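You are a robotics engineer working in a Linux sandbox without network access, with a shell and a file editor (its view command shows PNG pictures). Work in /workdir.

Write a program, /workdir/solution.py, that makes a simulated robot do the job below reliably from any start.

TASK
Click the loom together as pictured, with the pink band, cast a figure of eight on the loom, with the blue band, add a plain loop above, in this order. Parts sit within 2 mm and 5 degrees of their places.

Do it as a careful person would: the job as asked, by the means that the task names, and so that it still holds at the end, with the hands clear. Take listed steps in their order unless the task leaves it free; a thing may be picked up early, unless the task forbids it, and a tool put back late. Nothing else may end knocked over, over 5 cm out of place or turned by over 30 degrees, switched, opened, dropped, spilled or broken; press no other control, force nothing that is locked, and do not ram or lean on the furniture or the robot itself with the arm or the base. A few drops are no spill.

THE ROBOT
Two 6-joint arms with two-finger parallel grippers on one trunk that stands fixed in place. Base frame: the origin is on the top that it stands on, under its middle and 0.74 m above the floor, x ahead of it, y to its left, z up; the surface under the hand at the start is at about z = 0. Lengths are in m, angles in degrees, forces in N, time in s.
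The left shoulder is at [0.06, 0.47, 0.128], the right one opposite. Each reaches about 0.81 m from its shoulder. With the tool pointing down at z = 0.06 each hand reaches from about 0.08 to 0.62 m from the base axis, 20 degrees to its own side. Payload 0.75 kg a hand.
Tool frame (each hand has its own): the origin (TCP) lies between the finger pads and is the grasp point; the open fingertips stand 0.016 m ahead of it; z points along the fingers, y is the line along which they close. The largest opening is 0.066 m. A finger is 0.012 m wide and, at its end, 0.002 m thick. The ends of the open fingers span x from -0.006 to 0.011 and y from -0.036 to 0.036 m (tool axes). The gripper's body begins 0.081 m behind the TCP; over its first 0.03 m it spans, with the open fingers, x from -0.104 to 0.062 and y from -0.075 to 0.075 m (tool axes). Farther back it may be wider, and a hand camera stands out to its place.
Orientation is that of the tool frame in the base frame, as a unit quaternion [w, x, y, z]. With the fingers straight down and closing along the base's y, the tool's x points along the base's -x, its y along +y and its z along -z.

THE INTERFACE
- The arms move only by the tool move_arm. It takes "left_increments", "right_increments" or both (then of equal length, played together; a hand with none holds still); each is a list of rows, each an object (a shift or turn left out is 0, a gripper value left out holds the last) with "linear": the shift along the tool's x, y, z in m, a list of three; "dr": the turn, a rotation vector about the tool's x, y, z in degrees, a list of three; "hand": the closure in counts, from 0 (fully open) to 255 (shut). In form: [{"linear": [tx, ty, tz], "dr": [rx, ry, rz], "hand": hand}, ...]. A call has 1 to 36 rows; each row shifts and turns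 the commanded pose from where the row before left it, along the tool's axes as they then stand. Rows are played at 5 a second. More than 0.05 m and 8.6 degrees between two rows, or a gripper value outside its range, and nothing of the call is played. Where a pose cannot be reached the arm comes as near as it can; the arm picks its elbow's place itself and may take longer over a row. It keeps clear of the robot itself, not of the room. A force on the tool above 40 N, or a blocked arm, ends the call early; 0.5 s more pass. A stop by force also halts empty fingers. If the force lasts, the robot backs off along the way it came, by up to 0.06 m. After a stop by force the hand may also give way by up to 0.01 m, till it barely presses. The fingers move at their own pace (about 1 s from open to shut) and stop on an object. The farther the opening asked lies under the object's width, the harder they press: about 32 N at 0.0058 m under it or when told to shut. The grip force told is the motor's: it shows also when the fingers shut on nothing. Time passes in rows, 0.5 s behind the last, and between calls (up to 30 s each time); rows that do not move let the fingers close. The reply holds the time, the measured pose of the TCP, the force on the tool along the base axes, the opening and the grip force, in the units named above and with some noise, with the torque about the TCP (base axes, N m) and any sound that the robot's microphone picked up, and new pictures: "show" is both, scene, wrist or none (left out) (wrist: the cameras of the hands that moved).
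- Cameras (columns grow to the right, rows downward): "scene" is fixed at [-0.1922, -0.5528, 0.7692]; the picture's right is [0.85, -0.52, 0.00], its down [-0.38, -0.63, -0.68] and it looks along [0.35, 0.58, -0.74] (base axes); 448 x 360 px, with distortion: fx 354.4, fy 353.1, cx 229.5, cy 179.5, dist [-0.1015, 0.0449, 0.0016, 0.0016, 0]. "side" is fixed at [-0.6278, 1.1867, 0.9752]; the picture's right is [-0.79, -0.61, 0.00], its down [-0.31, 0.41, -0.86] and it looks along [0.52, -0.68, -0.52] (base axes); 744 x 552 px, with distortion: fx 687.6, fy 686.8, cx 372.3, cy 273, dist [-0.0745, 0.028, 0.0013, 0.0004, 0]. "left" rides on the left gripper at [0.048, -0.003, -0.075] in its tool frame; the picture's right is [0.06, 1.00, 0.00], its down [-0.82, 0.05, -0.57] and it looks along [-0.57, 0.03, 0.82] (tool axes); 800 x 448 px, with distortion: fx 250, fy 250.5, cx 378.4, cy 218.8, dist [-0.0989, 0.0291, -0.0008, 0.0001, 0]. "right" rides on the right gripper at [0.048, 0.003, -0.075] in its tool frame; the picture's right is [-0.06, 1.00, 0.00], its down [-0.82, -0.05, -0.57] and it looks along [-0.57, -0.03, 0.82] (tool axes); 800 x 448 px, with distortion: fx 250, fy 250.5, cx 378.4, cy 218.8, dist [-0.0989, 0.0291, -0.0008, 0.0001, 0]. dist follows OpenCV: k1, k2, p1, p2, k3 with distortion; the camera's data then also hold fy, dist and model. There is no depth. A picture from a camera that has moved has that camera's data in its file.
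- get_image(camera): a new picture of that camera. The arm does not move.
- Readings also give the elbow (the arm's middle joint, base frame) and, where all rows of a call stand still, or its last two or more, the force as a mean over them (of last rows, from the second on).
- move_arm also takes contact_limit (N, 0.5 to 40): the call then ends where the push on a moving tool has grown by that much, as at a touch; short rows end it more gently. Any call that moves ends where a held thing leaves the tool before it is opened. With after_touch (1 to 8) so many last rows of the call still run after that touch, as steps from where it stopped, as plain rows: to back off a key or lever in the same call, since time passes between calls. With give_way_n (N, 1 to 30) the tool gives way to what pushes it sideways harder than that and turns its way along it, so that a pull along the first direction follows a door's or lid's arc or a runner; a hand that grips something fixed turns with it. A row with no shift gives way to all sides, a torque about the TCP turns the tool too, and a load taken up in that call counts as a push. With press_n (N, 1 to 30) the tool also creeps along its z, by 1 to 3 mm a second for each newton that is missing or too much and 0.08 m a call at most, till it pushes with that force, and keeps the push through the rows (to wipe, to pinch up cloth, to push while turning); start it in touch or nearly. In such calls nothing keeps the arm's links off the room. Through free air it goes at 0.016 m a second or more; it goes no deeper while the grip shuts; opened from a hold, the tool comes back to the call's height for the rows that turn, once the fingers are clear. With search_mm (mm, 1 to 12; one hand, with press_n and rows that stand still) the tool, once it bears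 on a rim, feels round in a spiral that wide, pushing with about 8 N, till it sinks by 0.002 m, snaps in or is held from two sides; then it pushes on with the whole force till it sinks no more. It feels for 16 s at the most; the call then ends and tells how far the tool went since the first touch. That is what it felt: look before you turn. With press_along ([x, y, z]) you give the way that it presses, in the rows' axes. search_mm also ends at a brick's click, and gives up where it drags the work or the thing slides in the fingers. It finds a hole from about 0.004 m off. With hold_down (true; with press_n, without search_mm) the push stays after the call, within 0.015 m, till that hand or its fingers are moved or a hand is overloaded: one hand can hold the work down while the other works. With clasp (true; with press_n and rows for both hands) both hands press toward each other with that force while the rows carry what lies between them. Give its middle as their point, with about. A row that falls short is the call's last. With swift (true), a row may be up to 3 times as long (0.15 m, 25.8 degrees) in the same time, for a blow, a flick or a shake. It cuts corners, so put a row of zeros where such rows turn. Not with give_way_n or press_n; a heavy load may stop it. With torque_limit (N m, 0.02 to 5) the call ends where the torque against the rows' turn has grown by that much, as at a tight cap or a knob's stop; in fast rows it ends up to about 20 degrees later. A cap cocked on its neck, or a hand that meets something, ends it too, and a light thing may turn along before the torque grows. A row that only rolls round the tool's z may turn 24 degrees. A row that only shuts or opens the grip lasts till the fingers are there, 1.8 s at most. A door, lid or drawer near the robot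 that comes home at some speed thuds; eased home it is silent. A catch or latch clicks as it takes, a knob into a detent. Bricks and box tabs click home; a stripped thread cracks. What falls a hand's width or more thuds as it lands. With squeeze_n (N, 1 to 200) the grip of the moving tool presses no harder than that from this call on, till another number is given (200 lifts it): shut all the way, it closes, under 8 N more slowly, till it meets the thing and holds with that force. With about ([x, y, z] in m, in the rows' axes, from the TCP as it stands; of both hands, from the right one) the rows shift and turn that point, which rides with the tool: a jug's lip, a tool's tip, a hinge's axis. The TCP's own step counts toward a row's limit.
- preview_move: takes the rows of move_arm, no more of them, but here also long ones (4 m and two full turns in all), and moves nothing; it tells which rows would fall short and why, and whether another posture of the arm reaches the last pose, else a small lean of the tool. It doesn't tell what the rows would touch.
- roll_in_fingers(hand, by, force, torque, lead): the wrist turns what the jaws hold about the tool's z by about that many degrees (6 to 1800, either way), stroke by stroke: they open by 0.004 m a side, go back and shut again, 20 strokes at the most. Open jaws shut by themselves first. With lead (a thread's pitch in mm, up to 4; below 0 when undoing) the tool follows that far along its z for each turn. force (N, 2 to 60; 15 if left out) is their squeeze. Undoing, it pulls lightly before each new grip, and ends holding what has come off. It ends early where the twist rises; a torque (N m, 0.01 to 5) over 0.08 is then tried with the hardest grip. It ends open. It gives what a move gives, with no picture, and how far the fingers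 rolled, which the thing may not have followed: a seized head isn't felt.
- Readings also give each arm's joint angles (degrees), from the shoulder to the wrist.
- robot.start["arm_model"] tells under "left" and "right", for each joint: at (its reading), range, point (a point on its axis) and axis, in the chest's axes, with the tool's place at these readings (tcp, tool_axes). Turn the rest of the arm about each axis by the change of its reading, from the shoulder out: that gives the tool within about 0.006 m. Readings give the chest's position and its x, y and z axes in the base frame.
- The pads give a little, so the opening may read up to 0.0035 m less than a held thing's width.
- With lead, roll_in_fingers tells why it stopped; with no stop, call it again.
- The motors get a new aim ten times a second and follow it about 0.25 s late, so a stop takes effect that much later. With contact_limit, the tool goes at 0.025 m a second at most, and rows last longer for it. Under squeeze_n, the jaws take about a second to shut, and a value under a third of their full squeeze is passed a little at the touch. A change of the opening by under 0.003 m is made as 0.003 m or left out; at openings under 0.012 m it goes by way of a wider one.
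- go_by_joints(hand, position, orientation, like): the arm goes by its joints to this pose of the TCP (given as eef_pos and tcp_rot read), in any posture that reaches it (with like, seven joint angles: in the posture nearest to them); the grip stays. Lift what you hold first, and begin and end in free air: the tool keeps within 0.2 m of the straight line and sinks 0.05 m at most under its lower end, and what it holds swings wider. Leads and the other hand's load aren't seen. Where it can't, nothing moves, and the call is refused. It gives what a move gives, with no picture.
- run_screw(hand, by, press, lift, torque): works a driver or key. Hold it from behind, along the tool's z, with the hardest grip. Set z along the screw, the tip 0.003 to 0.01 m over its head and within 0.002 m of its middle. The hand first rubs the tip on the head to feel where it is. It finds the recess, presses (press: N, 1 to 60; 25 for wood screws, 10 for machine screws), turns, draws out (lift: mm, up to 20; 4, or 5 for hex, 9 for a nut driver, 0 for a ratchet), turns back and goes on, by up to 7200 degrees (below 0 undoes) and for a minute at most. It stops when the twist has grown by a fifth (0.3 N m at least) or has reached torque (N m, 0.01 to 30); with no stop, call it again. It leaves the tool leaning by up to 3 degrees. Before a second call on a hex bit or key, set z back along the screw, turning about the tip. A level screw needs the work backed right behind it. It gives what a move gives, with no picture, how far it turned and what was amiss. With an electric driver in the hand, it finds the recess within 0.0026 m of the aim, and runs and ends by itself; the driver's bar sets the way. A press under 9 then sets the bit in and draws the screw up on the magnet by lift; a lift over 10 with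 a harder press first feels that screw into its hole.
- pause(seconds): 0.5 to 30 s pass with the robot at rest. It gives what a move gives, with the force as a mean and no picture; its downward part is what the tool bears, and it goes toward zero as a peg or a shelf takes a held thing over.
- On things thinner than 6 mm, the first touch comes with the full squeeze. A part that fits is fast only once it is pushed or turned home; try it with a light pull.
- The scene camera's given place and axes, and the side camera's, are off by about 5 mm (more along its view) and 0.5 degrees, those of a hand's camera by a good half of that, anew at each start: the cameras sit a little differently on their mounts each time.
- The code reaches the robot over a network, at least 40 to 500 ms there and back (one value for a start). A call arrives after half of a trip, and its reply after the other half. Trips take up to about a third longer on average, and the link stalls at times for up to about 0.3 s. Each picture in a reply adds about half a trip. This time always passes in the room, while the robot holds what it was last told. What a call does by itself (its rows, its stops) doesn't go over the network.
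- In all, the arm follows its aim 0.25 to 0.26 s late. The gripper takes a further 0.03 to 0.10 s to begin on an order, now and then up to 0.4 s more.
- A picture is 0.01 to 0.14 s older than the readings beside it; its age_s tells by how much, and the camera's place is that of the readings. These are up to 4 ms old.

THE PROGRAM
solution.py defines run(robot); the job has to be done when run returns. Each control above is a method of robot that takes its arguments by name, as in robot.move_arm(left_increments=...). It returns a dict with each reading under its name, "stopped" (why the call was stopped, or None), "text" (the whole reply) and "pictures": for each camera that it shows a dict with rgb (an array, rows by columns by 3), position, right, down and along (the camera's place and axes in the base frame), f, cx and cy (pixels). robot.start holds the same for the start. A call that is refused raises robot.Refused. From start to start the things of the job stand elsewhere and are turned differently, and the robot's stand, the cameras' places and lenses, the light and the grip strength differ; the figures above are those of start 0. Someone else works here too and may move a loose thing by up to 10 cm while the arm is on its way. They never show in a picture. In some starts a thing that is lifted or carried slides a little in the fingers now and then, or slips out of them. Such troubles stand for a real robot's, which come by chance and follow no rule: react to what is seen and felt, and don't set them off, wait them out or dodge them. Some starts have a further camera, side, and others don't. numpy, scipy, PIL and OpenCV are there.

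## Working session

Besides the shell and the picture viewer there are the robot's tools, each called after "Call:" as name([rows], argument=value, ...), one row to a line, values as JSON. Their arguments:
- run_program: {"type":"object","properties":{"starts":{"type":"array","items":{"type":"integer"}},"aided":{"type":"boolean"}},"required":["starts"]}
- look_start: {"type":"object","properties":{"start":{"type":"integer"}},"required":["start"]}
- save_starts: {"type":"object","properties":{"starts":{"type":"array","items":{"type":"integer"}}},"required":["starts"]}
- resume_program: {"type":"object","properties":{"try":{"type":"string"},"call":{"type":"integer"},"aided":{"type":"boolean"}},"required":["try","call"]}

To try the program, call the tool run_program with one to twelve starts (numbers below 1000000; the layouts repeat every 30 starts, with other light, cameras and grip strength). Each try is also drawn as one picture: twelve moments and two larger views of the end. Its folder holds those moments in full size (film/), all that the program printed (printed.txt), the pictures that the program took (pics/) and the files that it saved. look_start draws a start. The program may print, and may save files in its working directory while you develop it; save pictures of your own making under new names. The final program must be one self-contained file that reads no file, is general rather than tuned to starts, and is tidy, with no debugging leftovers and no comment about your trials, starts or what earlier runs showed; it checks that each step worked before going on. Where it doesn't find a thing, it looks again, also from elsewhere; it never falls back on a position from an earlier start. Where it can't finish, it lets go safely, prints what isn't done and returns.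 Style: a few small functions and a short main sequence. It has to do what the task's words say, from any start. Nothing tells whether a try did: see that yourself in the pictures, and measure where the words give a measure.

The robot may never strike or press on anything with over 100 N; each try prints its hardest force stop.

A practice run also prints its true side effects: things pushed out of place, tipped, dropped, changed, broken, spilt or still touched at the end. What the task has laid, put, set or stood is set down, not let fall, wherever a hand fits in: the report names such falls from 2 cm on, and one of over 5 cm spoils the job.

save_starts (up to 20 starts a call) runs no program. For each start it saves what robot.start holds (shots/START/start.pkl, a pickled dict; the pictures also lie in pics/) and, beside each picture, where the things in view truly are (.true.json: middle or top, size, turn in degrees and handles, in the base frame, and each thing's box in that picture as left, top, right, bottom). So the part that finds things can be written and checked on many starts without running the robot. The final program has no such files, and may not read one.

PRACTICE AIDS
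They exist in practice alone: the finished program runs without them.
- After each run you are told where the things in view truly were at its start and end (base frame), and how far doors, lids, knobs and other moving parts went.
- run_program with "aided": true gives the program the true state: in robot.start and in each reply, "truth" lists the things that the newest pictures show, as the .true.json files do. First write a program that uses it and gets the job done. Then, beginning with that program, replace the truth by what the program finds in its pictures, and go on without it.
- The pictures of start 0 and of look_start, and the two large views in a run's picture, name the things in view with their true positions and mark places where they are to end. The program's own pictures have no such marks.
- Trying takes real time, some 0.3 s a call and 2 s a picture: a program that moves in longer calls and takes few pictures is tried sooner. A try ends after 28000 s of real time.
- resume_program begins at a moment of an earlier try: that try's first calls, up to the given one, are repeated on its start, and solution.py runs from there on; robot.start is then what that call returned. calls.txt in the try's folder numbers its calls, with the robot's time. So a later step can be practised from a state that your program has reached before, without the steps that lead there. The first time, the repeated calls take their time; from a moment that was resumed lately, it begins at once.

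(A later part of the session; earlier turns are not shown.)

View /workdir/runs/056_start100/film.png

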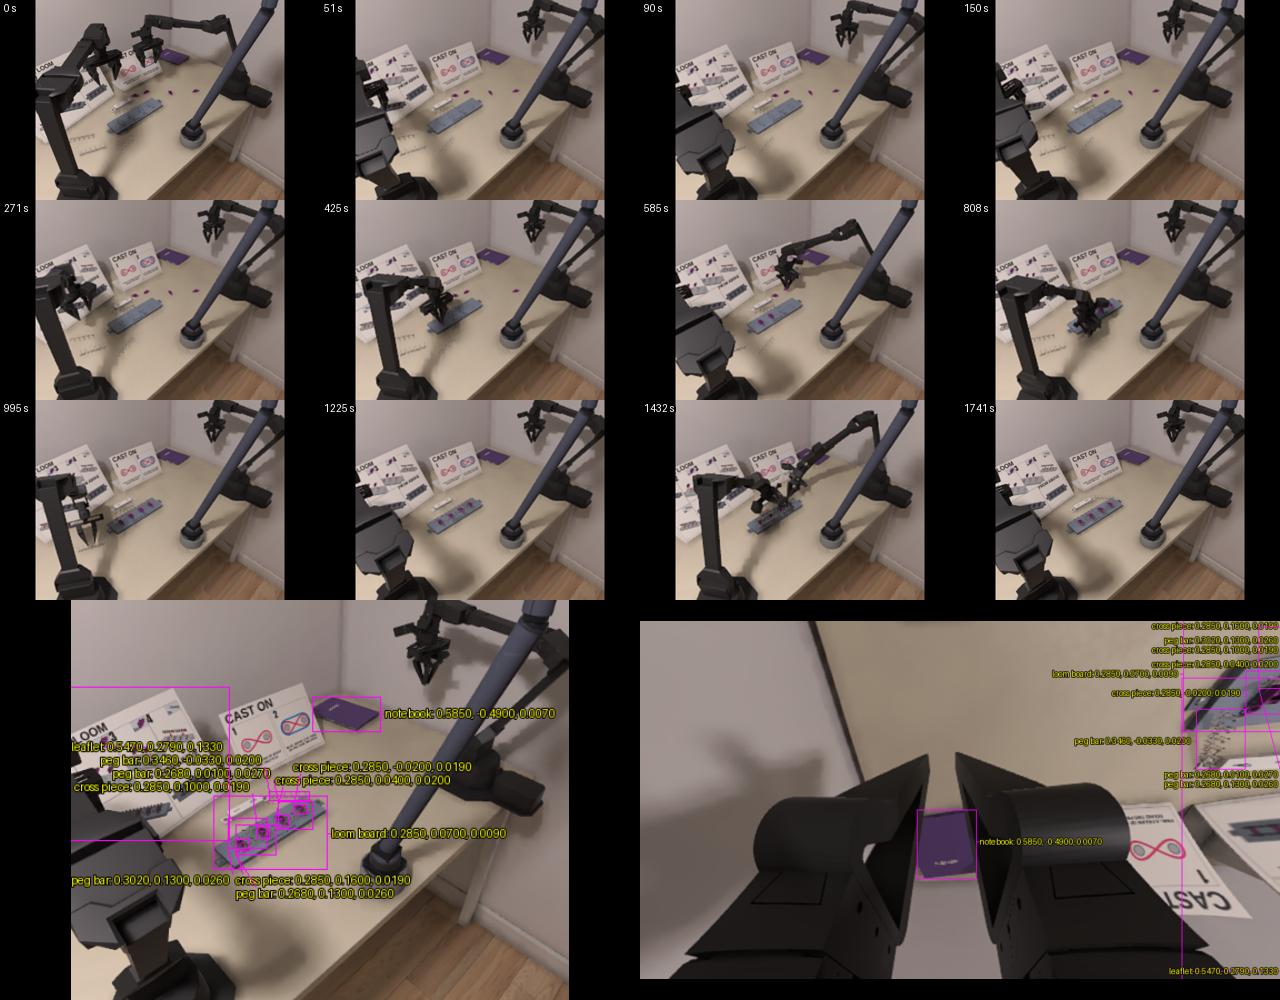

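```bash
cd /workdir; ls; ls runs | tail -5; ls runs/056_start100; cat runs/056_start100/printed.txt | tail -20; wc -l src/*
```

```text
dev
pics
runs
shots
solution.py
src
src_bak1
src_bak2
src_bak3
src_bak4
src_bak5
src_bak6
src_bak7
src_bak8
start0
tools
v
055_start26
055_start27
055_start28
055_start29
056_start100
calls.txt
film
film.png
pics
printed.txt
solution.py
Stopped, as the pink band did not go round the pegs. Not done: the pink figure of eight, the blue loop.
   75 src/10_geometry.py
  178 src/20_view.py
  178 src/25_parts.py
  291 src/30_arm.py
  312 src/40_scene.py
  246 src/45_search.py
  332 src/50_handling.py
  211 src/60_bands.py
   30 src/70_main.py
 1853 total
```

```bash
cd /workdir; cat src/50_handling* 
```

```text
# ---------------------------------------------------------------- planning

def over(tool):
    """The pose from which a part is looked at before it is gripped."""
    return shift(z=0.03) @ tool @ shift(-0.01)


def can_hold(scene, arm, grip, pose, bend):
    """Whether the hand fits round a part at this pose and can come and go, with its elbow bent at least so far."""
    tool = pose @ grip.pose
    if not (arm.solve(tool)[2] > bend and all(scene.allows(arm, place) for place in (tool, over(tool)))):
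        return False
    fingers = carry(tool, finger_points(grip.opening))
    return bool((scene.height_at(fingers) <= np.maximum(fingers[:, 2], 0)).all())


def holds(scene, part, pose, bend):
    return ((arm, grip) for grip in part.grips(pose) for arm in scene.arms if can_hold(scene, arm, grip, pose, bend))


def free_places(scene, hull, start, toward):
    """Level frames in which a hull is on the open table, those on the way from a point toward a pose first."""
    room = ndimage.distance_transform_edt(scene.table & (scene.heights == 0)) * MAP_STEP
    spots = MAP[::8, ::8][(room > 0.02)[::8, ::8] & (norm(MAP[::8, ::8], axis=-1) > 0.1)]
    spots = spots[np.argsort(norm(spots - start, axis=1) + 1.5 * norm(spots - toward[:3, 3], axis=1))][:500]
    yaws = sorted(range(0, 360, 30), key=lambda yaw: abs(wrap(yaw - yaw_of(toward))))
    places = (flat(x, y, yaw) for (x, y, _), yaw in product(spots, yaws))
    return (place for place in places if on_map(room, carry(place, hull)).min() > 0.015)


def plan(scene, part, seats, bend):
    """How many moves take the part to one of these seats, and the first move's arm, grip and goal; or None."""
    def permitted(arm, grip, pose):
        return scene.permits(arm, [over(pose @ grip.pose), pose @ grip.pose])

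    def places(rest):
        return (place @ rest for place in free_places(scene, carry(rest, part.hull), part.middle, seats[0]))

    def moves(options, goals):
        return ((arm, grip, goal) for goal in goals for arm, grip in options
                if (goal @ grip.pose)[2, 2] < -0.57 and can_hold(scene, arm, grip, goal, later))

    def finishes(pose, bend):
        return (end for end in ends if upright(pose) and can_hold(scene, *end[:2], pose, bend))

    scene.map_parts(without=part)
    later = max(bend, 35) + 2
    ends = [(arm, grip, seat) for seat, grip, arm in product(seats, part.home_grips, scene.arms)
            if scene.allows(arm, over(seat @ grip.pose)) and arm.solve(seat @ grip.pose)[2] > 45]
    ends.sort(key=lambda end: -ease(end[0], end[2] @ end[1].pose))
    for arm, grip, seat in finishes(part.pose, bend):
        if permitted(arm, grip, part.pose) and permitted(arm, grip, seat):
            return 1, (arm, grip, seat)
    ends = [end for end in ends if permitted(*end)]
    first = list(islice((hold for hold in holds(scene, part, part.pose, bend) if permitted(*hold, part.pose)), 6))
    if not first:
        return None
    stands = list(islice((place for place in places(np.eye(4)) if any(finishes(place, later))), 300))
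    for move in islice(moves(first, stands), 20):
        if permitted(*move):
            return 2, move
    for rest in sorted(part.rests, key=upright, reverse=True) if stands else []:
        for move in islice(moves(first, places(rest)), 300):
            second = list(islice(holds(scene, part, move[2], later), 6))
            if any(moves(second, stands[::3])) and permitted(*move):
                return 3, move
    return None


def ease(arm, tool):
    """How comfortable a pose is: the arm not stretched and the wrist not wound up."""
    joints = arm.solve(tool)
    return min(joints[2], 70) - abs(joints[5]) / 30


def choose_move(scene, kind, seats):
    """The loose part of a kind that is fewest moves from these seats, their number and the first of them; or None.

    A part that has fallen on the board comes first.
    """
    loose = [part for part in scene.loose if isinstance(part, kind)]
    for parts, bend in product(([part for part in loose if part.raised], loose), (45, 35, 20)):
        plans = []
        for part in parts:
            found = plan(scene, part, seats, bend)
            plans += [(part, *found)] if found else []
            if found and found[0] == 1:
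                break
        if plans:
            return min(plans, key=lambda entry: entry[1])
    return None


# ---------------------------------------------------------------- handling

def rise(arm, height=0.03):
    goal = arm.lifted(arm.pose, height)
    for _ in range(3):
        if arm.pose[2, 3] < goal[2, 3] - 0.005:
            arm.move(goal, stride=0.012)


def descend(arm, tool):
    """Bring the open fingers down to a pose from over it."""
    arm.move(shift(z=0.014) @ tool)
    arm.settle(shift(z=0.014) @ tool, 1.5, 3.0, 3)
    for _ in range(3):
        arm.move(shift(z=0.006) @ tool, stride=0.004)
        n = len(TRACE)  #DBG
        arm.land(tool, 0.7)
        miss = (arm.pose - tool)[:3, 3] / MM
        say('  down', sum(t[0] == 'land' for t in TRACE[n:]), miss, step_between(tool, arm.pose)[3:], arm.force)  #DBG
        if -1.5 < miss[2] < 2.5 and norm(miss[:2]) < 1.5:
            break
    arm.relax()


def locate(scene, arm, part, grip):
    """Bring the hand over a part and find its pose again; where it shows faintly from there, look across it."""
    scene.travel(arm, over(part.pose @ grip.pose), opening=grip.opening)
    pose = part.fit(arm.look(), part.pose, part.doubt())
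    say('  located', VIEWS[-1].name, VIEWS[-1].count, None if pose is None else step_between(part.pose, pose))  #DBG
    if pose is not None:
        return pose
    scene.map_parts()
    views = scene.views_across(flat(*part.middle[:2], yaw_of(part.pose)), 0.165, part.hull[:, :2].max(0) / MM + 8, arm)
    poses = [pose for pose in (part.fit(view, part.pose, part.doubt()) for view in views) if pose is not None]
    say('  across', [(v.name, float(v.count)) for v in views], [step_between(part.pose, pose)[:3] for pose in poses])  #DBG
    if not poses:
        raise Trouble('a %s was not where it had been' % part.name)
    pose = poses[0] @ nudge(step_between(poses[0], poses[-1]) / 2)
    scene.make_way(arm)
    scene.map_parts(without=part)
    scene.travel(arm, over(pose @ grip.pose), opening=grip.opening)
    return pose


def pick(scene, arm, part, grip):
    """Grip a part and lift it; gives its pose in the tool's frame."""
    part.pose = locate(scene, arm, part, grip)
    descend(arm, part.pose @ grip.pose)
    arm.grip(0, grip.squeeze)
    say('  gripped', arm.width, step_between(part.pose @ grip.pose, arm.pose), arm.force)  #DBG
    if abs(arm.width - grip.width) > 0.0035:
        let_go(arm, grip.opening)
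        raise Trouble('a %s was missed' % part.name)
    held = inv(arm.pose) @ part.pose
    held[1, 3] = inv(grip.pose)[1, 3]
    arm.load = carry(held, part.hull)
    rise(arm, 0.025)
    return held


def let_go(arm, opening):
    arm.relax()
    arm.grip(opening)
    arm.load = NOTHING
    rise(arm)


def measure_held(part, grip, view, held, doubt):
    """The pose in the tool's frame of the part in the fingers, where it may have slid; None if it hardly shows."""
    if view.width < grip.width - 0.004:
        raise Trouble('a %s slipped from the fingers' % part.name)
    for spread in (1, 4):
        pose = part.fit(view, view.arm.pose @ held, np.multiply(doubt, spread))
        say('  in hand', view.name, view.count, None if pose is None else step_between(view.arm.pose @ held, pose), view.arm.width)  #DBG
        if pose is not None:
            return inv(view.arm.pose) @ pose
    return None


def set_down(arm, tool, opening):
    """Lower the hand onto a pose from over it, till its load rests on the table, and let go there."""
    arm.move(shift(z=0.007) @ tool, stride=0.008)
    arm.land(tool, 1.5, 2 * MM)
    say('  put', step_between(tool, arm.pose), arm.force)  #DBG
    if (arm.pose - tool)[2, 3] > 0.008 and arm.force[2] < TOUCH:
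        raise Trouble('the %s arm did not get down to the table' % arm.side)
    miss = (arm.pose - tool)[:2, 3]
    let_go(arm, opening)
    return miss


def put_down(scene, arm, part, grip, held, goal):
    """Set the held part down on the table, where it is taken up in another way."""
    scene.travel(arm, shift(z=0.025) @ goal @ inv(held))
    seen = measure_held(part, grip, arm.look(), held, [1.0, 1.0, 1.0, 2, 2, 2])
    tool = goal @ inv(held if seen is None else seen)
    part.pose = shift(*set_down(arm, tool, grip.opening)) @ goal


def set_aside(scene, arm):
    """Set the hand's load down on the nearest open table, at the slant that it has."""
    slanted = turn('z', -yaw_of(arm.pose)) @ shift(*-arm.pose[:3, 3]) @ arm.pose
    hull = carry(slanted, np.r_[arm.load, finger_points(arm.width + 0.012)[:54]])
    for place in free_places(scene, hull, arm.pose[:3, 3], arm.pose):
        tool = shift(z=-hull[:, 2].min()) @ place @ slanted
        if scene.allows(arm, tool, margin=4) and arm.solve(tool)[2] > 45 and scene.permits(arm, [tool]):
            scene.travel(arm, shift(z=0.025) @ tool)
            return set_down(arm, tool, arm.width + 0.012)
    raise Trouble('there is no room on the table')


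def empty_hand(scene, arm):
    """Lift the hand clear and put down whatever it still holds, which may slip on the way."""
    for _ in range(4):
        with suppress(Trouble):
            rise(arm, 0.025)
            if len(arm.load) and arm.width > 0.0003:
                set_aside(scene, arm)
            arm.load = NOTHING
            return


def sight_board(scene, arm):
    """A picture, with the arm's calibration touched up so that it shows the board in its place."""
    view = arm.look()
    seen, _, count = fit_board(view, inv(scene.board) @ view.pose, [1.0] * 3 + [0.1] * 3, (8, 4, 3))
    if count > 60:
        arm.tweak = scene.board @ seen @ inv(view.pose) @ arm.tweak
        say('  tweak', count, (scene.board @ seen - view.pose)[:3, 3] / MM)  #DBG
        view.pose = scene.board @ seen
    return view


def press(arm, floor):
    """Push ever harder until something snaps in; give up if the tool stays high over its floor or slides past it."""
    with suppress(Trouble):
        for force in range(7, 38, 3):
            if arm.snapped or force > 13 and not -2 * MM < (arm.pose - floor)[2, 3] < 3 * MM:
                break
            arm.push(force)
            say('  push', force, (arm.pose - floor)[:3, 3] / MM, arm.force, arm.snapped)  #DBG
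    arm.relax()


def insert(scene, arm, part, grip, held, seat):
    """Line the held part up with its seat, lower it in and push, until it has snapped in or is down in it."""
    scene.travel(arm, shift(z=0.03) @ seat @ inv(held))
    arm.snapped = False
    for x, y in ((0, 0), (0, 0), (0, 0), (0.8, 0), (-0.8, 0), (0, 0.7), (0, -0.7), (0, 0)):
        arm.move(shift(z=part.lead_in + 0.006) @ seat @ inv(held), stride=0.008)
        held = measure_held(part, grip, sight_board(scene, arm), held, [2, 0.7, 0.6, 0.5, 1, 1.5])
        if held is None:
            raise Trouble('a %s shifted in the fingers' % part.name)
        aim = seat @ shift(x * MM, y * MM)
        n = len(TRACE)  #DBG
        arm.land(shift(z=part.lead_in) @ aim @ inv(held), 0.4, part.lead_in)
        say('  landed', sum(t[0] == 'land' for t in TRACE[n:]), step_between(seat, arm.pose @ held), arm.force)  #DBG
        if norm(step_between(aim, arm.pose @ held)[:2]) < part.play:
            press(arm, aim @ inv(held))
            if arm.snapped or (arm.pose @ held - seat)[2, 3] < 1.5 * MM:
                return
    raise Trouble('a %s did not go into its seat' % part.name)


def thumb_in(arm, part):
    """Press a part that lies in its seat home with the fingertips, which stand aslant on its rims."""
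    floors = [part.pose @ shift(*part.crown) @ reach_down(0, yaw) for yaw in (45, 135, 225, 315)]
    floor = min(floors, key=lambda pose: norm(arm.solve(pose) - arm.joints))
    arm.grip(part.crown_width)
    descend(arm, shift(z=1.5 * MM) @ floor)
    press(arm, floor)
    rise(arm, 0.02)


def click_in(scene, arm, part, grip, held, seat):
    """Put the held part in its seat, anew if need be; it is in once it was heard to snap and is not seen elsewhere."""
    for _ in range(3):
        insert(scene, arm, part, grip, held, seat)
        let_go(arm, grip.opening)
        pose = part.fit(sight_board(scene, arm), seat, [1, 1, 1, 0.5, 0.5, 1])
        say('  seated', arm.snapped, VIEWS[-1].name, VIEWS[-1].count, None if pose is None else step_between(seat, pose))  #DBG
        part.pose, miss = seat, 0 if pose is None else norm(step_between(seat, pose)[:2])
        if not arm.snapped and pose is not None and miss < 1.5:
            thumb_in(arm, part)
        if arm.snapped and miss < 3:
            scene.loose.remove(part)
            scene.seated.append(part)
            return
        held = pick(scene, arm, part, grip)
    raise Trouble('a %s did not snap in' % part.name)


def recover(scene, arm, part, grip):
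    """After a move has failed: note where, put down what the hand holds and find the part again."""
    scene.failed.append((arm, arm.pose))
    carried = len(arm.load)
    empty_hand(scene, arm)
    held = arm.pose @ inv(grip.pose)
    scene.loose.remove(part)
    scene.map_parts()
    search(scene, type(part), flat(*held[:2, 3], yaw_of(held)) if carried else part.pose)


def advance(scene, part, count, move):
    """Make the first of so many moves that take a part to its seat; tells whether it is in."""
    arm, grip, goal = move
    say(part.name, count, arm.side, part.pose[:2, 3] / MM, '->', goal[:2, 3] / MM, np.round(yaw_of(goal)), 'tilt', np.round(np.degrees(np.arccos(-(part.pose @ grip.pose)[2, 2]))), 'J3', arm.solve(part.pose @ grip.pose)[2].round(), SPY.n + BASE_CALL)  #DBG
    try:
        scene.map_parts()
        scene.make_way(arm)
        scene.map_parts(without=part)
        (click_in if count == 1 else put_down)(scene, arm, part, grip, pick(scene, arm, part, grip), goal)
    except Trouble:
        trouble_seen(scene, arm, __import__('sys').exc_info()[1])  #DBG
        recover(scene, arm, part, grip)
    scene.map_parts()
    if part not in scene.seated: checkpoint(scene, 'put down')  #DBG
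    return part in scene.seated


def fill_seat(scene, kind, seat):
    """Click a part of a kind into a seat; with none in reach, look for them all anew."""
    seats = [scene.board @ seat @ turn('z', yaw) for yaw in kind.ways]
    for _ in range(14):
        choice = choose_move(scene, kind, seats)
        if choice is None:
            say('NO PLAN', [p.middle / MM for p in scene.loose if isinstance(p, kind)]); checkpoint(scene, 'no plan')  #DBG
            loose = [part for part in scene.loose if isinstance(part, kind)]
            scene.loose, scene.failed = [part for part in scene.loose if part not in loose], []
            scene.map_parts()
            search(scene, kind, loose[0].pose if loose else scene.board @ kind.rests[0])
            choice = choose_move(scene, kind, seats)
        if choice is None:
            raise Trouble('no %s is within reach' % kind.name)
        if advance(scene, *choice):
            return
    raise Trouble('no %s could be brought to its seat' % kind.name)
```

```bash
cd /workdir; cat src/10_geometry.py src/20_view.py src/25_parts.py
```

```text
"""Click a band loom together and cast two bands on it.

The arms first calibrate themselves on the loom board.  After that every part is
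found with a hand camera, measured again in the fingers, and checked once it is set.
Poses are 4x4 matrices in the base frame; lengths are metres and angles degrees.
"""
from collections import namedtuple
from contextlib import suppress
from functools import cached_property, lru_cache
from itertools import islice, product

import cv2
import numpy as np
from numpy.linalg import inv, norm
from scipy import ndimage
from scipy.optimize import least_squares
from scipy.spatial.transform import Rotation

MM = 0.001
UNITS = np.array([MM] * 3 + [np.pi / 180] * 3)


class Trouble(Exception):
    """A step did not work."""


# ---------------------------------------------------------------- geometry

def shift(x=0.0, y=0.0, z=0.0):
    pose = np.eye(4)
    pose[:3, 3] = x, y, z
    return pose


def turn(axis, degrees):
    i, j = {'x': (1, 2), 'y': (2, 0), 'z': (0, 1)}[axis]
    pose = np.eye(4)
    pose[i, i] = pose[j, j] = np.cos(np.radians(degrees))
    pose[j, i] = np.sin(np.radians(degrees))
    pose[i, j] = -pose[j, i]
    return pose


def nudge(step):
    """The pose of a step of three shifts (mm) and a rotation vector (degrees)."""
    step = np.asarray(step, float) * UNITS
    pose = shift(*step[:3])
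    pose[:3, :3] = cv2.Rodrigues(step[3:])[0]
    return pose


def step_between(a, b):
    """The step, in the axes of a, that leads from a to b."""
    pose = inv(a) @ b
    return np.r_[pose[:3, 3], Rotation.from_matrix(pose[:3, :3]).as_rotvec()] / UNITS


def carry(pose, points):
    return np.asarray(points, float) @ pose[:3, :3].T + pose[:3, 3]


def flat(x, y, yaw, z=0.0):
    return shift(x, y, z) @ turn('z', yaw)


def yaw_of(pose):
    return np.degrees(np.arctan2(pose[1, 0], pose[0, 0]))


def wrap(degrees):
    return (degrees + 180) % 360 - 180


DOWN = turn('y', 180)


# ---------------------------------------------------------------- pictures

# Silhouette edges of one finger near its tip: two ends and the outward side (tool axes, mm).
FINGER_EDGES = np.array([[[9.0, 1.5, 16.0], [14.34, 12.34, -10.0], [1, 1, 0]],
                         [[-1.44, -0.03, 16.0], [-16.0, 4.02, -24.0], [0, -1, 0]]]) * MM


class View:
    """A hand camera's picture and where it was taken from."""

    def __init__(self, arm, picture):
        self.arm, self.joints, self.width = arm, arm.joints.copy(), arm.width
        self.picture = picture['rgb']
        self.matrix = np.array([[picture['f'], 0, picture['cx']],
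                                [0, picture.get('fy', picture['f']), picture['cy']], [0, 0, 1]])
        self.dist = np.array(picture.get('dist', np.zeros(5)), float)
        self.pose = arm.pose @ arm.mount

    @property
    def rgb(self):
        return np.float32(self.picture)

    def project(self, points, pose=None):
        local = carry(inv(self.pose if pose is None else pose), points)
        depth = np.maximum(local[..., 2], 1e-3)
        x, y = np.clip(local[..., 0] / depth, -3, 3), np.clip(local[..., 1] / depth, -3, 3)
        k1, k2, p1, p2, k3 = self.dist
        r = x * x + y * y
        gain = 1 + r * (k1 + r * (k2 + r * k3))
        bent = np.stack([x * gain + 2 * p1 * x * y + p2 * (r + 2 * x * x),
                         y * gain + p1 * (r + 2 * y * y) + 2 * p2 * x * y], -1)
        return bent * self.matrix[[0, 1], [0, 1]] + self.matrix[:2, 2]

    def on_plane(self, pixels, height):
        """Where the rays through these pixels meet a level plane."""
        rays = cv2.undistortPointsIter(np.array(pixels, float).reshape(-1, 1, 2), self.matrix, self.dist,
                                       None, None, (cv2.TERM_CRITERIA_COUNT, 30, 0)).reshape(-1, 2)
        rays = np.c_[rays, np.ones(len(rays))] @ self.pose[:3, :3].T
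        return self.pose[:3, 3] + rays * (height - self.pose[2, 3]) / np.minimum(rays[:, 2:], -1e-3)

    def tints(self, rgb=None):
        """How much bluer and how much more magenta than the table each pixel is."""
        red, green, blue = np.moveaxis(np.log((self.rgb if rgb is None else rgb) + 4), -1, 0)
        return blue - red - self.arm.table_tint[0], (red + blue) / 2 - green - self.arm.table_tint[1]

    @cached_property
    def free(self):
        """The pixels that the hand's own fingers do not cover."""
        rows, columns = self.picture.shape[:2]
        hidden = np.zeros((rows, columns), np.uint8)
        (tip, outer, _), (heel, inner, _) = FINGER_EDGES
        for side in (-1, 1):
            points = (np.array([inner, heel, tip * [0.8, 0, 1.05], outer]) + [0, self.width / 2, 0]) * [1, side, 1]
            a, b, c, d = self.project(points, self.arm.mount)
            border = columns * (side > 0)
            outline = [a + (a - b) * 3, a, b, c, d, [border, d[1] - 15], [border, 2 * rows]]
            cv2.fillPoly(hidden, [np.int32(outline)], 1)
        return np.float32(1 - cv2.dilate(hidden, np.ones((7, 7), np.uint8)))

    @cached_property
    def grain(self):
        """Each pixel's edge as a vector at twice the angle of its normal, longer (up to 1) the clearer it is."""
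        down, right = np.gradient(cv2.GaussianBlur(np.log(self.rgb.mean(-1) + 8), (0, 0), 0.65))
        power = down ** 2 + right ** 2
        gain = cv2.erode(self.free, np.ones((3, 3))) / (power + 6 * np.median(power) + 1e-9)
        return np.float32(np.dstack([right ** 2 - down ** 2, 2 * right * down]) * gain[..., None])

    @cached_property
    def sparkle(self):
        """Fine detail, which gives a clear bar away on the plain table."""
        grey = cv2.GaussianBlur(self.rgb.mean(-1), (0, 0), 0.7)
        plain = np.float32(cv2.medianBlur(np.uint8(grey), 7))
        detail = abs(grey - plain)
        return cv2.GaussianBlur(np.clip(20 * (detail - 2 * np.median(detail) - 0.5) / (plain + 20), 0, 1), (0, 0), 1)


def sample(image, pixels):
    """An image's values at rows of pixels; they are 0 outside it."""
    pixels = np.float32(pixels)
    return cv2.remap(image, pixels[..., 0], pixels[..., 1], cv2.INTER_LINEAR)


def find_edges(view, pose, points, tangents, outward, reach, judge):
    """Search across projected model edges for the step that judge(colours) describes.

    judge gives a level that is high inside, and which samples may be inside and outside.
    """
    pixels = view.project(points, pose)
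    along = view.project(points + 1e-4 * tangents, pose) - pixels
    normals = along[:, ::-1] * [1, -1] / (norm(along, axis=1, keepdims=True) + 1e-12)
    normals *= np.sign(((view.project(points + 1e-4 * outward, pose) - pixels) * normals).sum(1))[:, None]
    steps = np.arange(-reach - 3, reach + 3.1, 0.5)
    level, inside, outside = judge(sample(view.rgb, pixels[:, None] + steps[:, None] * normals[:, None]))
    drop = (level[:, 4:-8] - level[:, 8:-4]) * (inside[:, :-12] & outside[:, 12:])
    best, rows = drop.argmax(1), np.arange(len(points))
    ramp = level[rows[:, None], best[:, None] + np.arange(13)]
    share = np.clip((ramp - ramp[:, -1:]) / (ramp[:, :1] - ramp[:, -1:] + 1e-9), 0, 1)
    found = pixels + normals * (steps[best] + 0.5 * (share.sum(1) - 0.5))[:, None]
    good = (drop[rows, best] > 0.08) & (found > 6).all(1) & (found < np.array(view.picture.shape[1::-1]) - 6).all(1)
    return points[good], found[good], normals[good]


def fit_camera(view, start, hinge, doubt, reaches, outline, judge):
    """The camera pose that lays outline(pose) on the picture's edges, its information and the edges' count.

    The fit steps from start about the frame hinge, by about as much as doubt allows.
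    """
    def posed(step):
        return hinge @ nudge(step) @ inv(hinge) @ start

    step, information, count = np.zeros(6), np.zeros((6, 6)), 0
    prior = np.diag(1 / np.asarray(doubt, float) ** 2)
    for reach in reaches:
        points, tangents, outward = outline(posed(step))
        if len(points):
            points, found, normals = find_edges(view, posed(step), points, tangents, outward, reach, judge)
        if len(points) < 10:
            return start, np.zeros((6, 6)), 0
        for _ in range(3):
            miss = [((view.project(points, posed(step + change)) - found) * normals).sum(1)
                    for change in np.r_[np.zeros((1, 6)), np.eye(6) * 0.01]]
            slope = (np.array(miss[1:]) - miss[0]) / 0.01
            weight = 1 / ((reach / 4) ** 2 + miss[0] ** 2)
            information = slope * weight @ slope.T
            step = step - np.linalg.solve(information + prior, slope * weight @ miss[0] + prior @ step)
        count = int((abs(miss[0]) < 1).sum())
    view.last = points, found, miss[0]  #DBG
    return posed(step), information, count


def fit_fingers(view, start):
    """The camera's pose in the tool frame, from the outline of the fingers."""
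    points, tangents, outward = [], [], []
    for a, b, out in FINGER_EDGES:
        for mirror in ([1, 1, 1], [1, -1, 1]):
            for t in np.linspace(0.08, 1, 20):
                points.append((a + t * (b - a) + [0, view.width / 2, 0]) * mirror)
                tangents.append((b - a) / norm(b - a) * mirror)
                outward.append(out / MM * mirror)

    def judge(colours):
        light = colours.mean(-1)
        return -light / 200, light < 85, light > 95

    model = np.array(points), np.array(tangents), np.array(outward)
    return fit_camera(view, start, start, [3, 3, 5, 0.5, 0.5, 0.5], (30, 15, 8, 4, 2, 2), lambda _: model, judge)


BOARD_HALF = np.array([0.0421, 0.1402])
BOARD_TOP, BOARD_ROUNDING = 0.01, 0.0027


def fit_board(view, start, doubt, reaches):
    """The camera's pose in the board's frame, from the board's outline."""
    def outline(pose):
        points, tangents, outward = [], [], []
        for axis, (across, along) in enumerate((np.eye(3)[:2], np.eye(3)[1::-1])):
            spots = np.arange(4 * MM - BOARD_HALF[1 - axis], BOARD_HALF[1 - axis] - 3 * MM, 2 * MM)
            spots = spots[abs(spots) > 15 * MM * axis]
            for side in (-1, 1):
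                slant = np.arctan2(BOARD_HALF[axis] - side * pose[axis, 3], pose[2, 3] - BOARD_TOP)
                inset, drop = BOARD_ROUNDING * (1 - np.array([np.cos(slant), np.sin(slant)]))
                inset, height = (inset, BOARD_TOP - drop) if slant > 0 else (0.7 * MM, 0.5 * MM)
                edge = side * across * (BOARD_HALF[axis] - inset) + [0, 0, height]
                points += list(edge + spots[:, None] * along)
                tangents += [along] * len(spots)
                outward += [side * across] * len(spots)
        return np.array(points), np.array(tangents), np.array(outward)

    def judge(colours):
        blue, magenta = view.tints(colours)
        light = colours.mean(-1)
        plain = abs(magenta) < 0.2
        return blue, (blue > 0.28) & plain & (light > 30), (blue < 0.14) & plain & (light > 50)

    return fit_camera(view, start, start, doubt, reaches, outline, judge)



# ---------------------------------------------------------------- the parts as they look

def mirrored(corners):
    """Corners (mm) and their mirror images in x and y."""
    return np.concatenate([np.array(corners, float) * [x, y, 1] for x in (-1, 1) for y in (-1, 1)]) * MM


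def circle(x, radius, z, count=12):
    angles = np.linspace(0, 2 * np.pi, count, endpoint=False)
    return np.c_[x + radius * np.cos(angles), radius * np.sin(angles), np.full(count, z)] * MM


# A cross piece as convex solids: tabs, floor, box, side walls and studs.
STUD = 16.2
CROSS_SLABS = [([(21.35, 2.7), (18.6, 4.5)], 0.7), ([(14.2, 4.5), (10.6, 7)], 0.7), ([(8.3, 7)], 8.85)]
CROSS_SOLIDS = ([mirrored([(x, y, z) for x, y in corners for z in (0, top)]) for corners, top in CROSS_SLABS]
                + [mirrored([(10.6, 0.7, 0), (10.6, 0.7, 8.85)]) + [0, y * MM, 0] for y in (-6.3, 6.3)]
                + [np.r_[circle(x, 2.9, 0.7), circle(x, 2.9, 4.9), circle(x, 1.55, 7.4)] for x in (-STUD, STUD)])


def silhouette(view, pose, solids):
    """Points on the visible outline of a union of convex solids, with tangents and outward sides."""
    outlines = [solid[cv2.convexHull(np.float32(view.project(solid, pose)), returnPoints=False)[:, 0]]
                for solid in solids]
    hulls = [np.float32(view.project(corners, pose)) for corners in outlines]
    rows = []
    for corners, own in zip(outlines, hulls):
        for a, b in zip(corners, np.roll(corners, -1, 0)):
            count = int(norm(b - a) / (0.7 * MM)) + 1
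            points = a + (np.arange(count)[:, None] + 0.5) / count * (b - a)
            rows += [(point, (b - a) / norm(b - a), (point - corners.mean(0)) / MM)
                     for point, pixel in zip(points, view.project(points, pose))
                     if all(cv2.pointPolygonTest(hull, pixel, True) < 0.05 for hull in hulls if hull is not own)]
    rows = np.array(rows)
    return rows[sample(view.free, view.project(rows[:, 0], pose)[None])[0] > 0.99].transpose(1, 0, 2)


def purple(colours):
    """How purple colours are: about 0.4 to 1 on a cross piece and 0 beside it."""
    red, green, blue = np.moveaxis(colours, -1, 0)
    return (np.minimum(red, blue) - green) / (colours.max(-1) + 10)


def fit_cross(view, guess, doubt, reaches=(16, 8, 4, 2, 2)):
    """A cross piece's pose from its outline, or None."""
    def judge(colours):
        red, green, blue = np.moveaxis(colours, -1, 0)
        return ((red + blue) / 2 - green) / 60, purple(colours) > 0.2, purple(colours) < 0.12

    camera, _, count = fit_camera(view, inv(guess) @ view.pose, np.eye(4), doubt, reaches,
                                  lambda pose: silhouette(view, pose, CROSS_SOLIDS), judge)
    view.count = count  #DBG
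    return view.pose @ inv(camera) if count > 40 else None


def painted(view, pose, solids):
    """The pixels that convex solids cover."""
    mask = np.zeros(view.picture.shape[:2], np.uint8)
    for solid in solids:
        cv2.fillConvexPoly(mask, cv2.convexHull(np.int32(view.project(carry(pose, solid)).round())), 1)
    return mask > 0


def purple_patches(view, known):
    """Labels of the purple patches in a picture, and -1 round the cross pieces at these known poses."""
    colour = purple(cv2.blur(view.rgb, (3, 3)))
    mask = ndimage.binary_closing(ndimage.binary_propagation(colour > 0.25, mask=colour > 0.1), np.ones((3, 3)))
    taken = painted(view, np.eye(4), [carry(pose, mirrored([(24, 10, -2), (24, 10, 12)]))
                                      for pose in known if carry(inv(view.pose), pose[:3, 3])[2] > 0.04])
    return np.where(taken, -1, ndimage.label(ndimage.binary_fill_holes(mask & ~taken))[0])


def spot_crosses(view, patches, height):
    """Level frames in the middles of the cross pieces that a picture shows whole, were they at this height."""
    inside = ndimage.binary_erosion(view.free, iterations=2)
    places = []
    for rows, columns in ndimage.value_indices(np.maximum(patches, 0), ignore_value=0).values():
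        if 40 < len(rows) < 12000 and inside[rows, columns].all():
            spots = view.on_plane(np.c_[columns, rows], height)[:, :2]
            spread, axes = np.linalg.eigh(np.cov(spots.T))
            if 8 * MM < np.sqrt(spread[1]) < 15 * MM and 2 * MM < np.sqrt(abs(spread[0])) < 8 * MM:
                places.append(flat(*spots.mean(0), np.degrees(np.arctan2(axes[1, 1], axes[0, 1])), height))
    return places


# A peg bar as upright cylinders (mm): place along it, radius, bottom and top.
PEGS, PEG_TOP, BORE = np.arange(-50, 51, 20), 23.0, 3.0
BAR_CYLINDERS = np.array([(x, 4.4, 1.5 * (abs(x) == 30), 8.5) for x in range(-50, 51, 10)]
                         + [(x, *size) for x in PEGS for size in ((2.6, 8.5, 21), (3.3, 21, PEG_TOP))])
ON_ITS_SIDE = shift(0, 11.5 * MM, 4.5 * MM) @ turn('x', 92)


def bar_edges(eye):
    """Points and tangents of the edges that a bar shows to an eye in its frame; those seen through it are left out."""
    rows = []
    for x, radius, bottom, top in BAR_CYLINDERS:
        rims = [(radius, bottom), (radius, top)] + [(BORE, bottom), (BORE, top)] * (x not in PEGS)
        rows += [(point, np.cross([0, 0, 1], point - [x * MM, 0, 0]))
                 for size, z in rims for point in circle(x, size, z, 24) if z < 20 or point[0] / MM < x + 1]
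        across = np.cross([0, 0, 1], eye - [x * MM, 0, 0])
        rows += [(np.array([x, 0, z]) * MM + side * radius * MM * across / norm(across), [0, 0, MM])
                 for side in (-1, 1) for z in np.arange(bottom + 0.5, top)]
    points, tangents = np.transpose(rows, (1, 0, 2))
    toward = (eye - points) / norm(eye - points, axis=1)[:, None]
    rays = points[:, None] / MM + np.arange(0.5, 30)[:, None] * toward[:, None]
    seen = np.ones(len(points), bool)
    for x, radius, bottom, top in BAR_CYLINDERS:
        off = np.hypot(rays[..., 0] - x, rays[..., 1])
        in_wall = (off < radius - 0.1) & (off > (BORE + 0.1) * (x not in PEGS))
        seen &= ~(in_wall & (rays[..., 2] > bottom) & (rays[..., 2] < top)).any(1)
    return np.array([points[seen], tangents[seen]])


def edge_match(view, pose, edges, steps, blur=0.9):
    """How well the picture's grain runs along a model's edges (0 to 1), for each of these steps from its pose."""
    points, tangents = edges[:, ::int(blur / 0.5)]
    along = view.project(carry(pose, points + 0.05 * tangents)) - view.project(carry(pose, points))
    right, down = (along / norm(along, axis=1, keepdims=True)).T
    steps = np.asarray(steps) * UNITS
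    moved = points @ Rotation.from_rotvec(steps[:, 3:]).as_matrix().transpose(0, 2, 1) + steps[:, None, :3]
    grain = np.dstack([cv2.GaussianBlur(view.grain, (0, 0), blur), view.free])
    found = sample(grain, view.project(moved, inv(pose) @ view.pose))
    match = found[..., 0] * (down ** 2 - right ** 2) - found[..., 1] * 2 * right * down
    return match.sum(1) / np.maximum(found[..., 2].sum(1), 0.4 * len(points))


def peg_contrast(view, pose):
    """How much more fine detail a picture shows on a bar's pegs than between them (up to 1)."""
    stems = np.array([[[x + aside, 0, z] for aside in (-2, 0, 2) for z in np.linspace(13, PEG_TOP, 9)] for x in PEGS])
    pixels = [view.project(carry(pose, (stems + [off, 0, 0]) * MM)) for off in (0, -10, 10)]
    seen = np.min([sample(view.free, places).mean(1) for places in pixels], 0)
    on, before, behind = (sample(view.sparkle, places).mean(1) @ seen for places in pixels)
    between = (before + behind) / 2
    return (on - between) / (on + between + 0.1 * max(seen.sum(), 2))


def fit_bar(views, guess, doubt, span=60):
    """How much a bar stands out near a guess, and the pose at which its edges lie best on those of these pictures.

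    As its barrels look alike, it is also tried shifted along itself by up to span mm.
    """
    def match(pose, steps, blur=0.9):
        return np.mean([edge_match(view, pose, own, steps, blur) for view, own in zip(views, edges)], 0)

    edges = [bar_edges(inv(guess)[:3] @ view.pose[:, 3]) for view in views]
    random, doubt = np.random.default_rng(0), np.asarray(doubt, float)
    steps = random.normal(size=(3000, 6)) * doubt
    for blur, spread in ((1.6, 0.8), (1.2, 0.4), (0.9, 0.2), (0.9, 0.1), (0.9, 0)):
        best = steps[np.argsort(0.002 * ((steps / doubt) ** 2).sum(1) - match(guess, steps, blur))[:20]]
        scatter = np.minimum(spread * np.r_[1, 1, 1, 5, 1, 1], doubt / 2)
        steps = np.r_[best, np.repeat(best, 12, 0) + random.normal(size=(240, 6)) * scatter]
    pose = guess @ nudge(best[0])
    shifts = np.arange(-span, span + 1, 10)
    here, *beside = (match(pose, np.outer(shifts + off, np.eye(6)[0])) for off in (0, -5, 5))
    pegs = 0.22 * np.mean([[peg_contrast(view, pose @ shift(along * MM)) for along in shifts] for view in views], 0)
    best = np.argmax(here + pegs)
    return (here - np.mean(beside, 0) + pegs)[best], pose @ shift(shifts[best] * MM)


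def spot_combs(detail, known, step):
    """Scores, cells and yaws of comb shapes in a map of fine detail; known marks the cells that count."""
    ticks = np.arange(-0.066, 0.0661, step) / MM
    cells = np.stack(np.meshgrid(ticks, ticks, [0.0], indexing='ij'), -1)[:, :, 0]
    best, yaws = np.zeros(detail.shape), np.zeros(detail.shape)
    for yaw in range(0, 360, 4):
        along, across, _ = np.moveaxis(carry(turn('z', -yaw), cells), -1, 0)
        barrels = (abs(along) < 54.5) & (abs(across - 7) < 4.5)
        pegs = (abs(along) < 54.5) & (abs(along % 20 - 10) < 3.3) & (abs(across + 5) < 7)
        around = (abs(along) < 63) & (abs(across) < 18) & ~ndimage.binary_dilation(barrels | pegs)
        barrels, pegs, around = (cv2.filter2D(np.float32(detail * known), -1, np.float32(mask / mask.sum()))
                                 for mask in (barrels, pegs, around))
        score = np.sqrt(np.maximum(barrels - around, 0) * np.maximum(pegs - around, 0))
        yaws[score > best] = yaw
        best = np.maximum(best, score)
    peaks = np.argwhere((best == ndimage.maximum_filter(best, int(0.03 / step))) & (best > 0.02))
    return sorted(((best[i, j], (i, j), yaws[i, j]) for i, j in peaks), reverse=True)
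```

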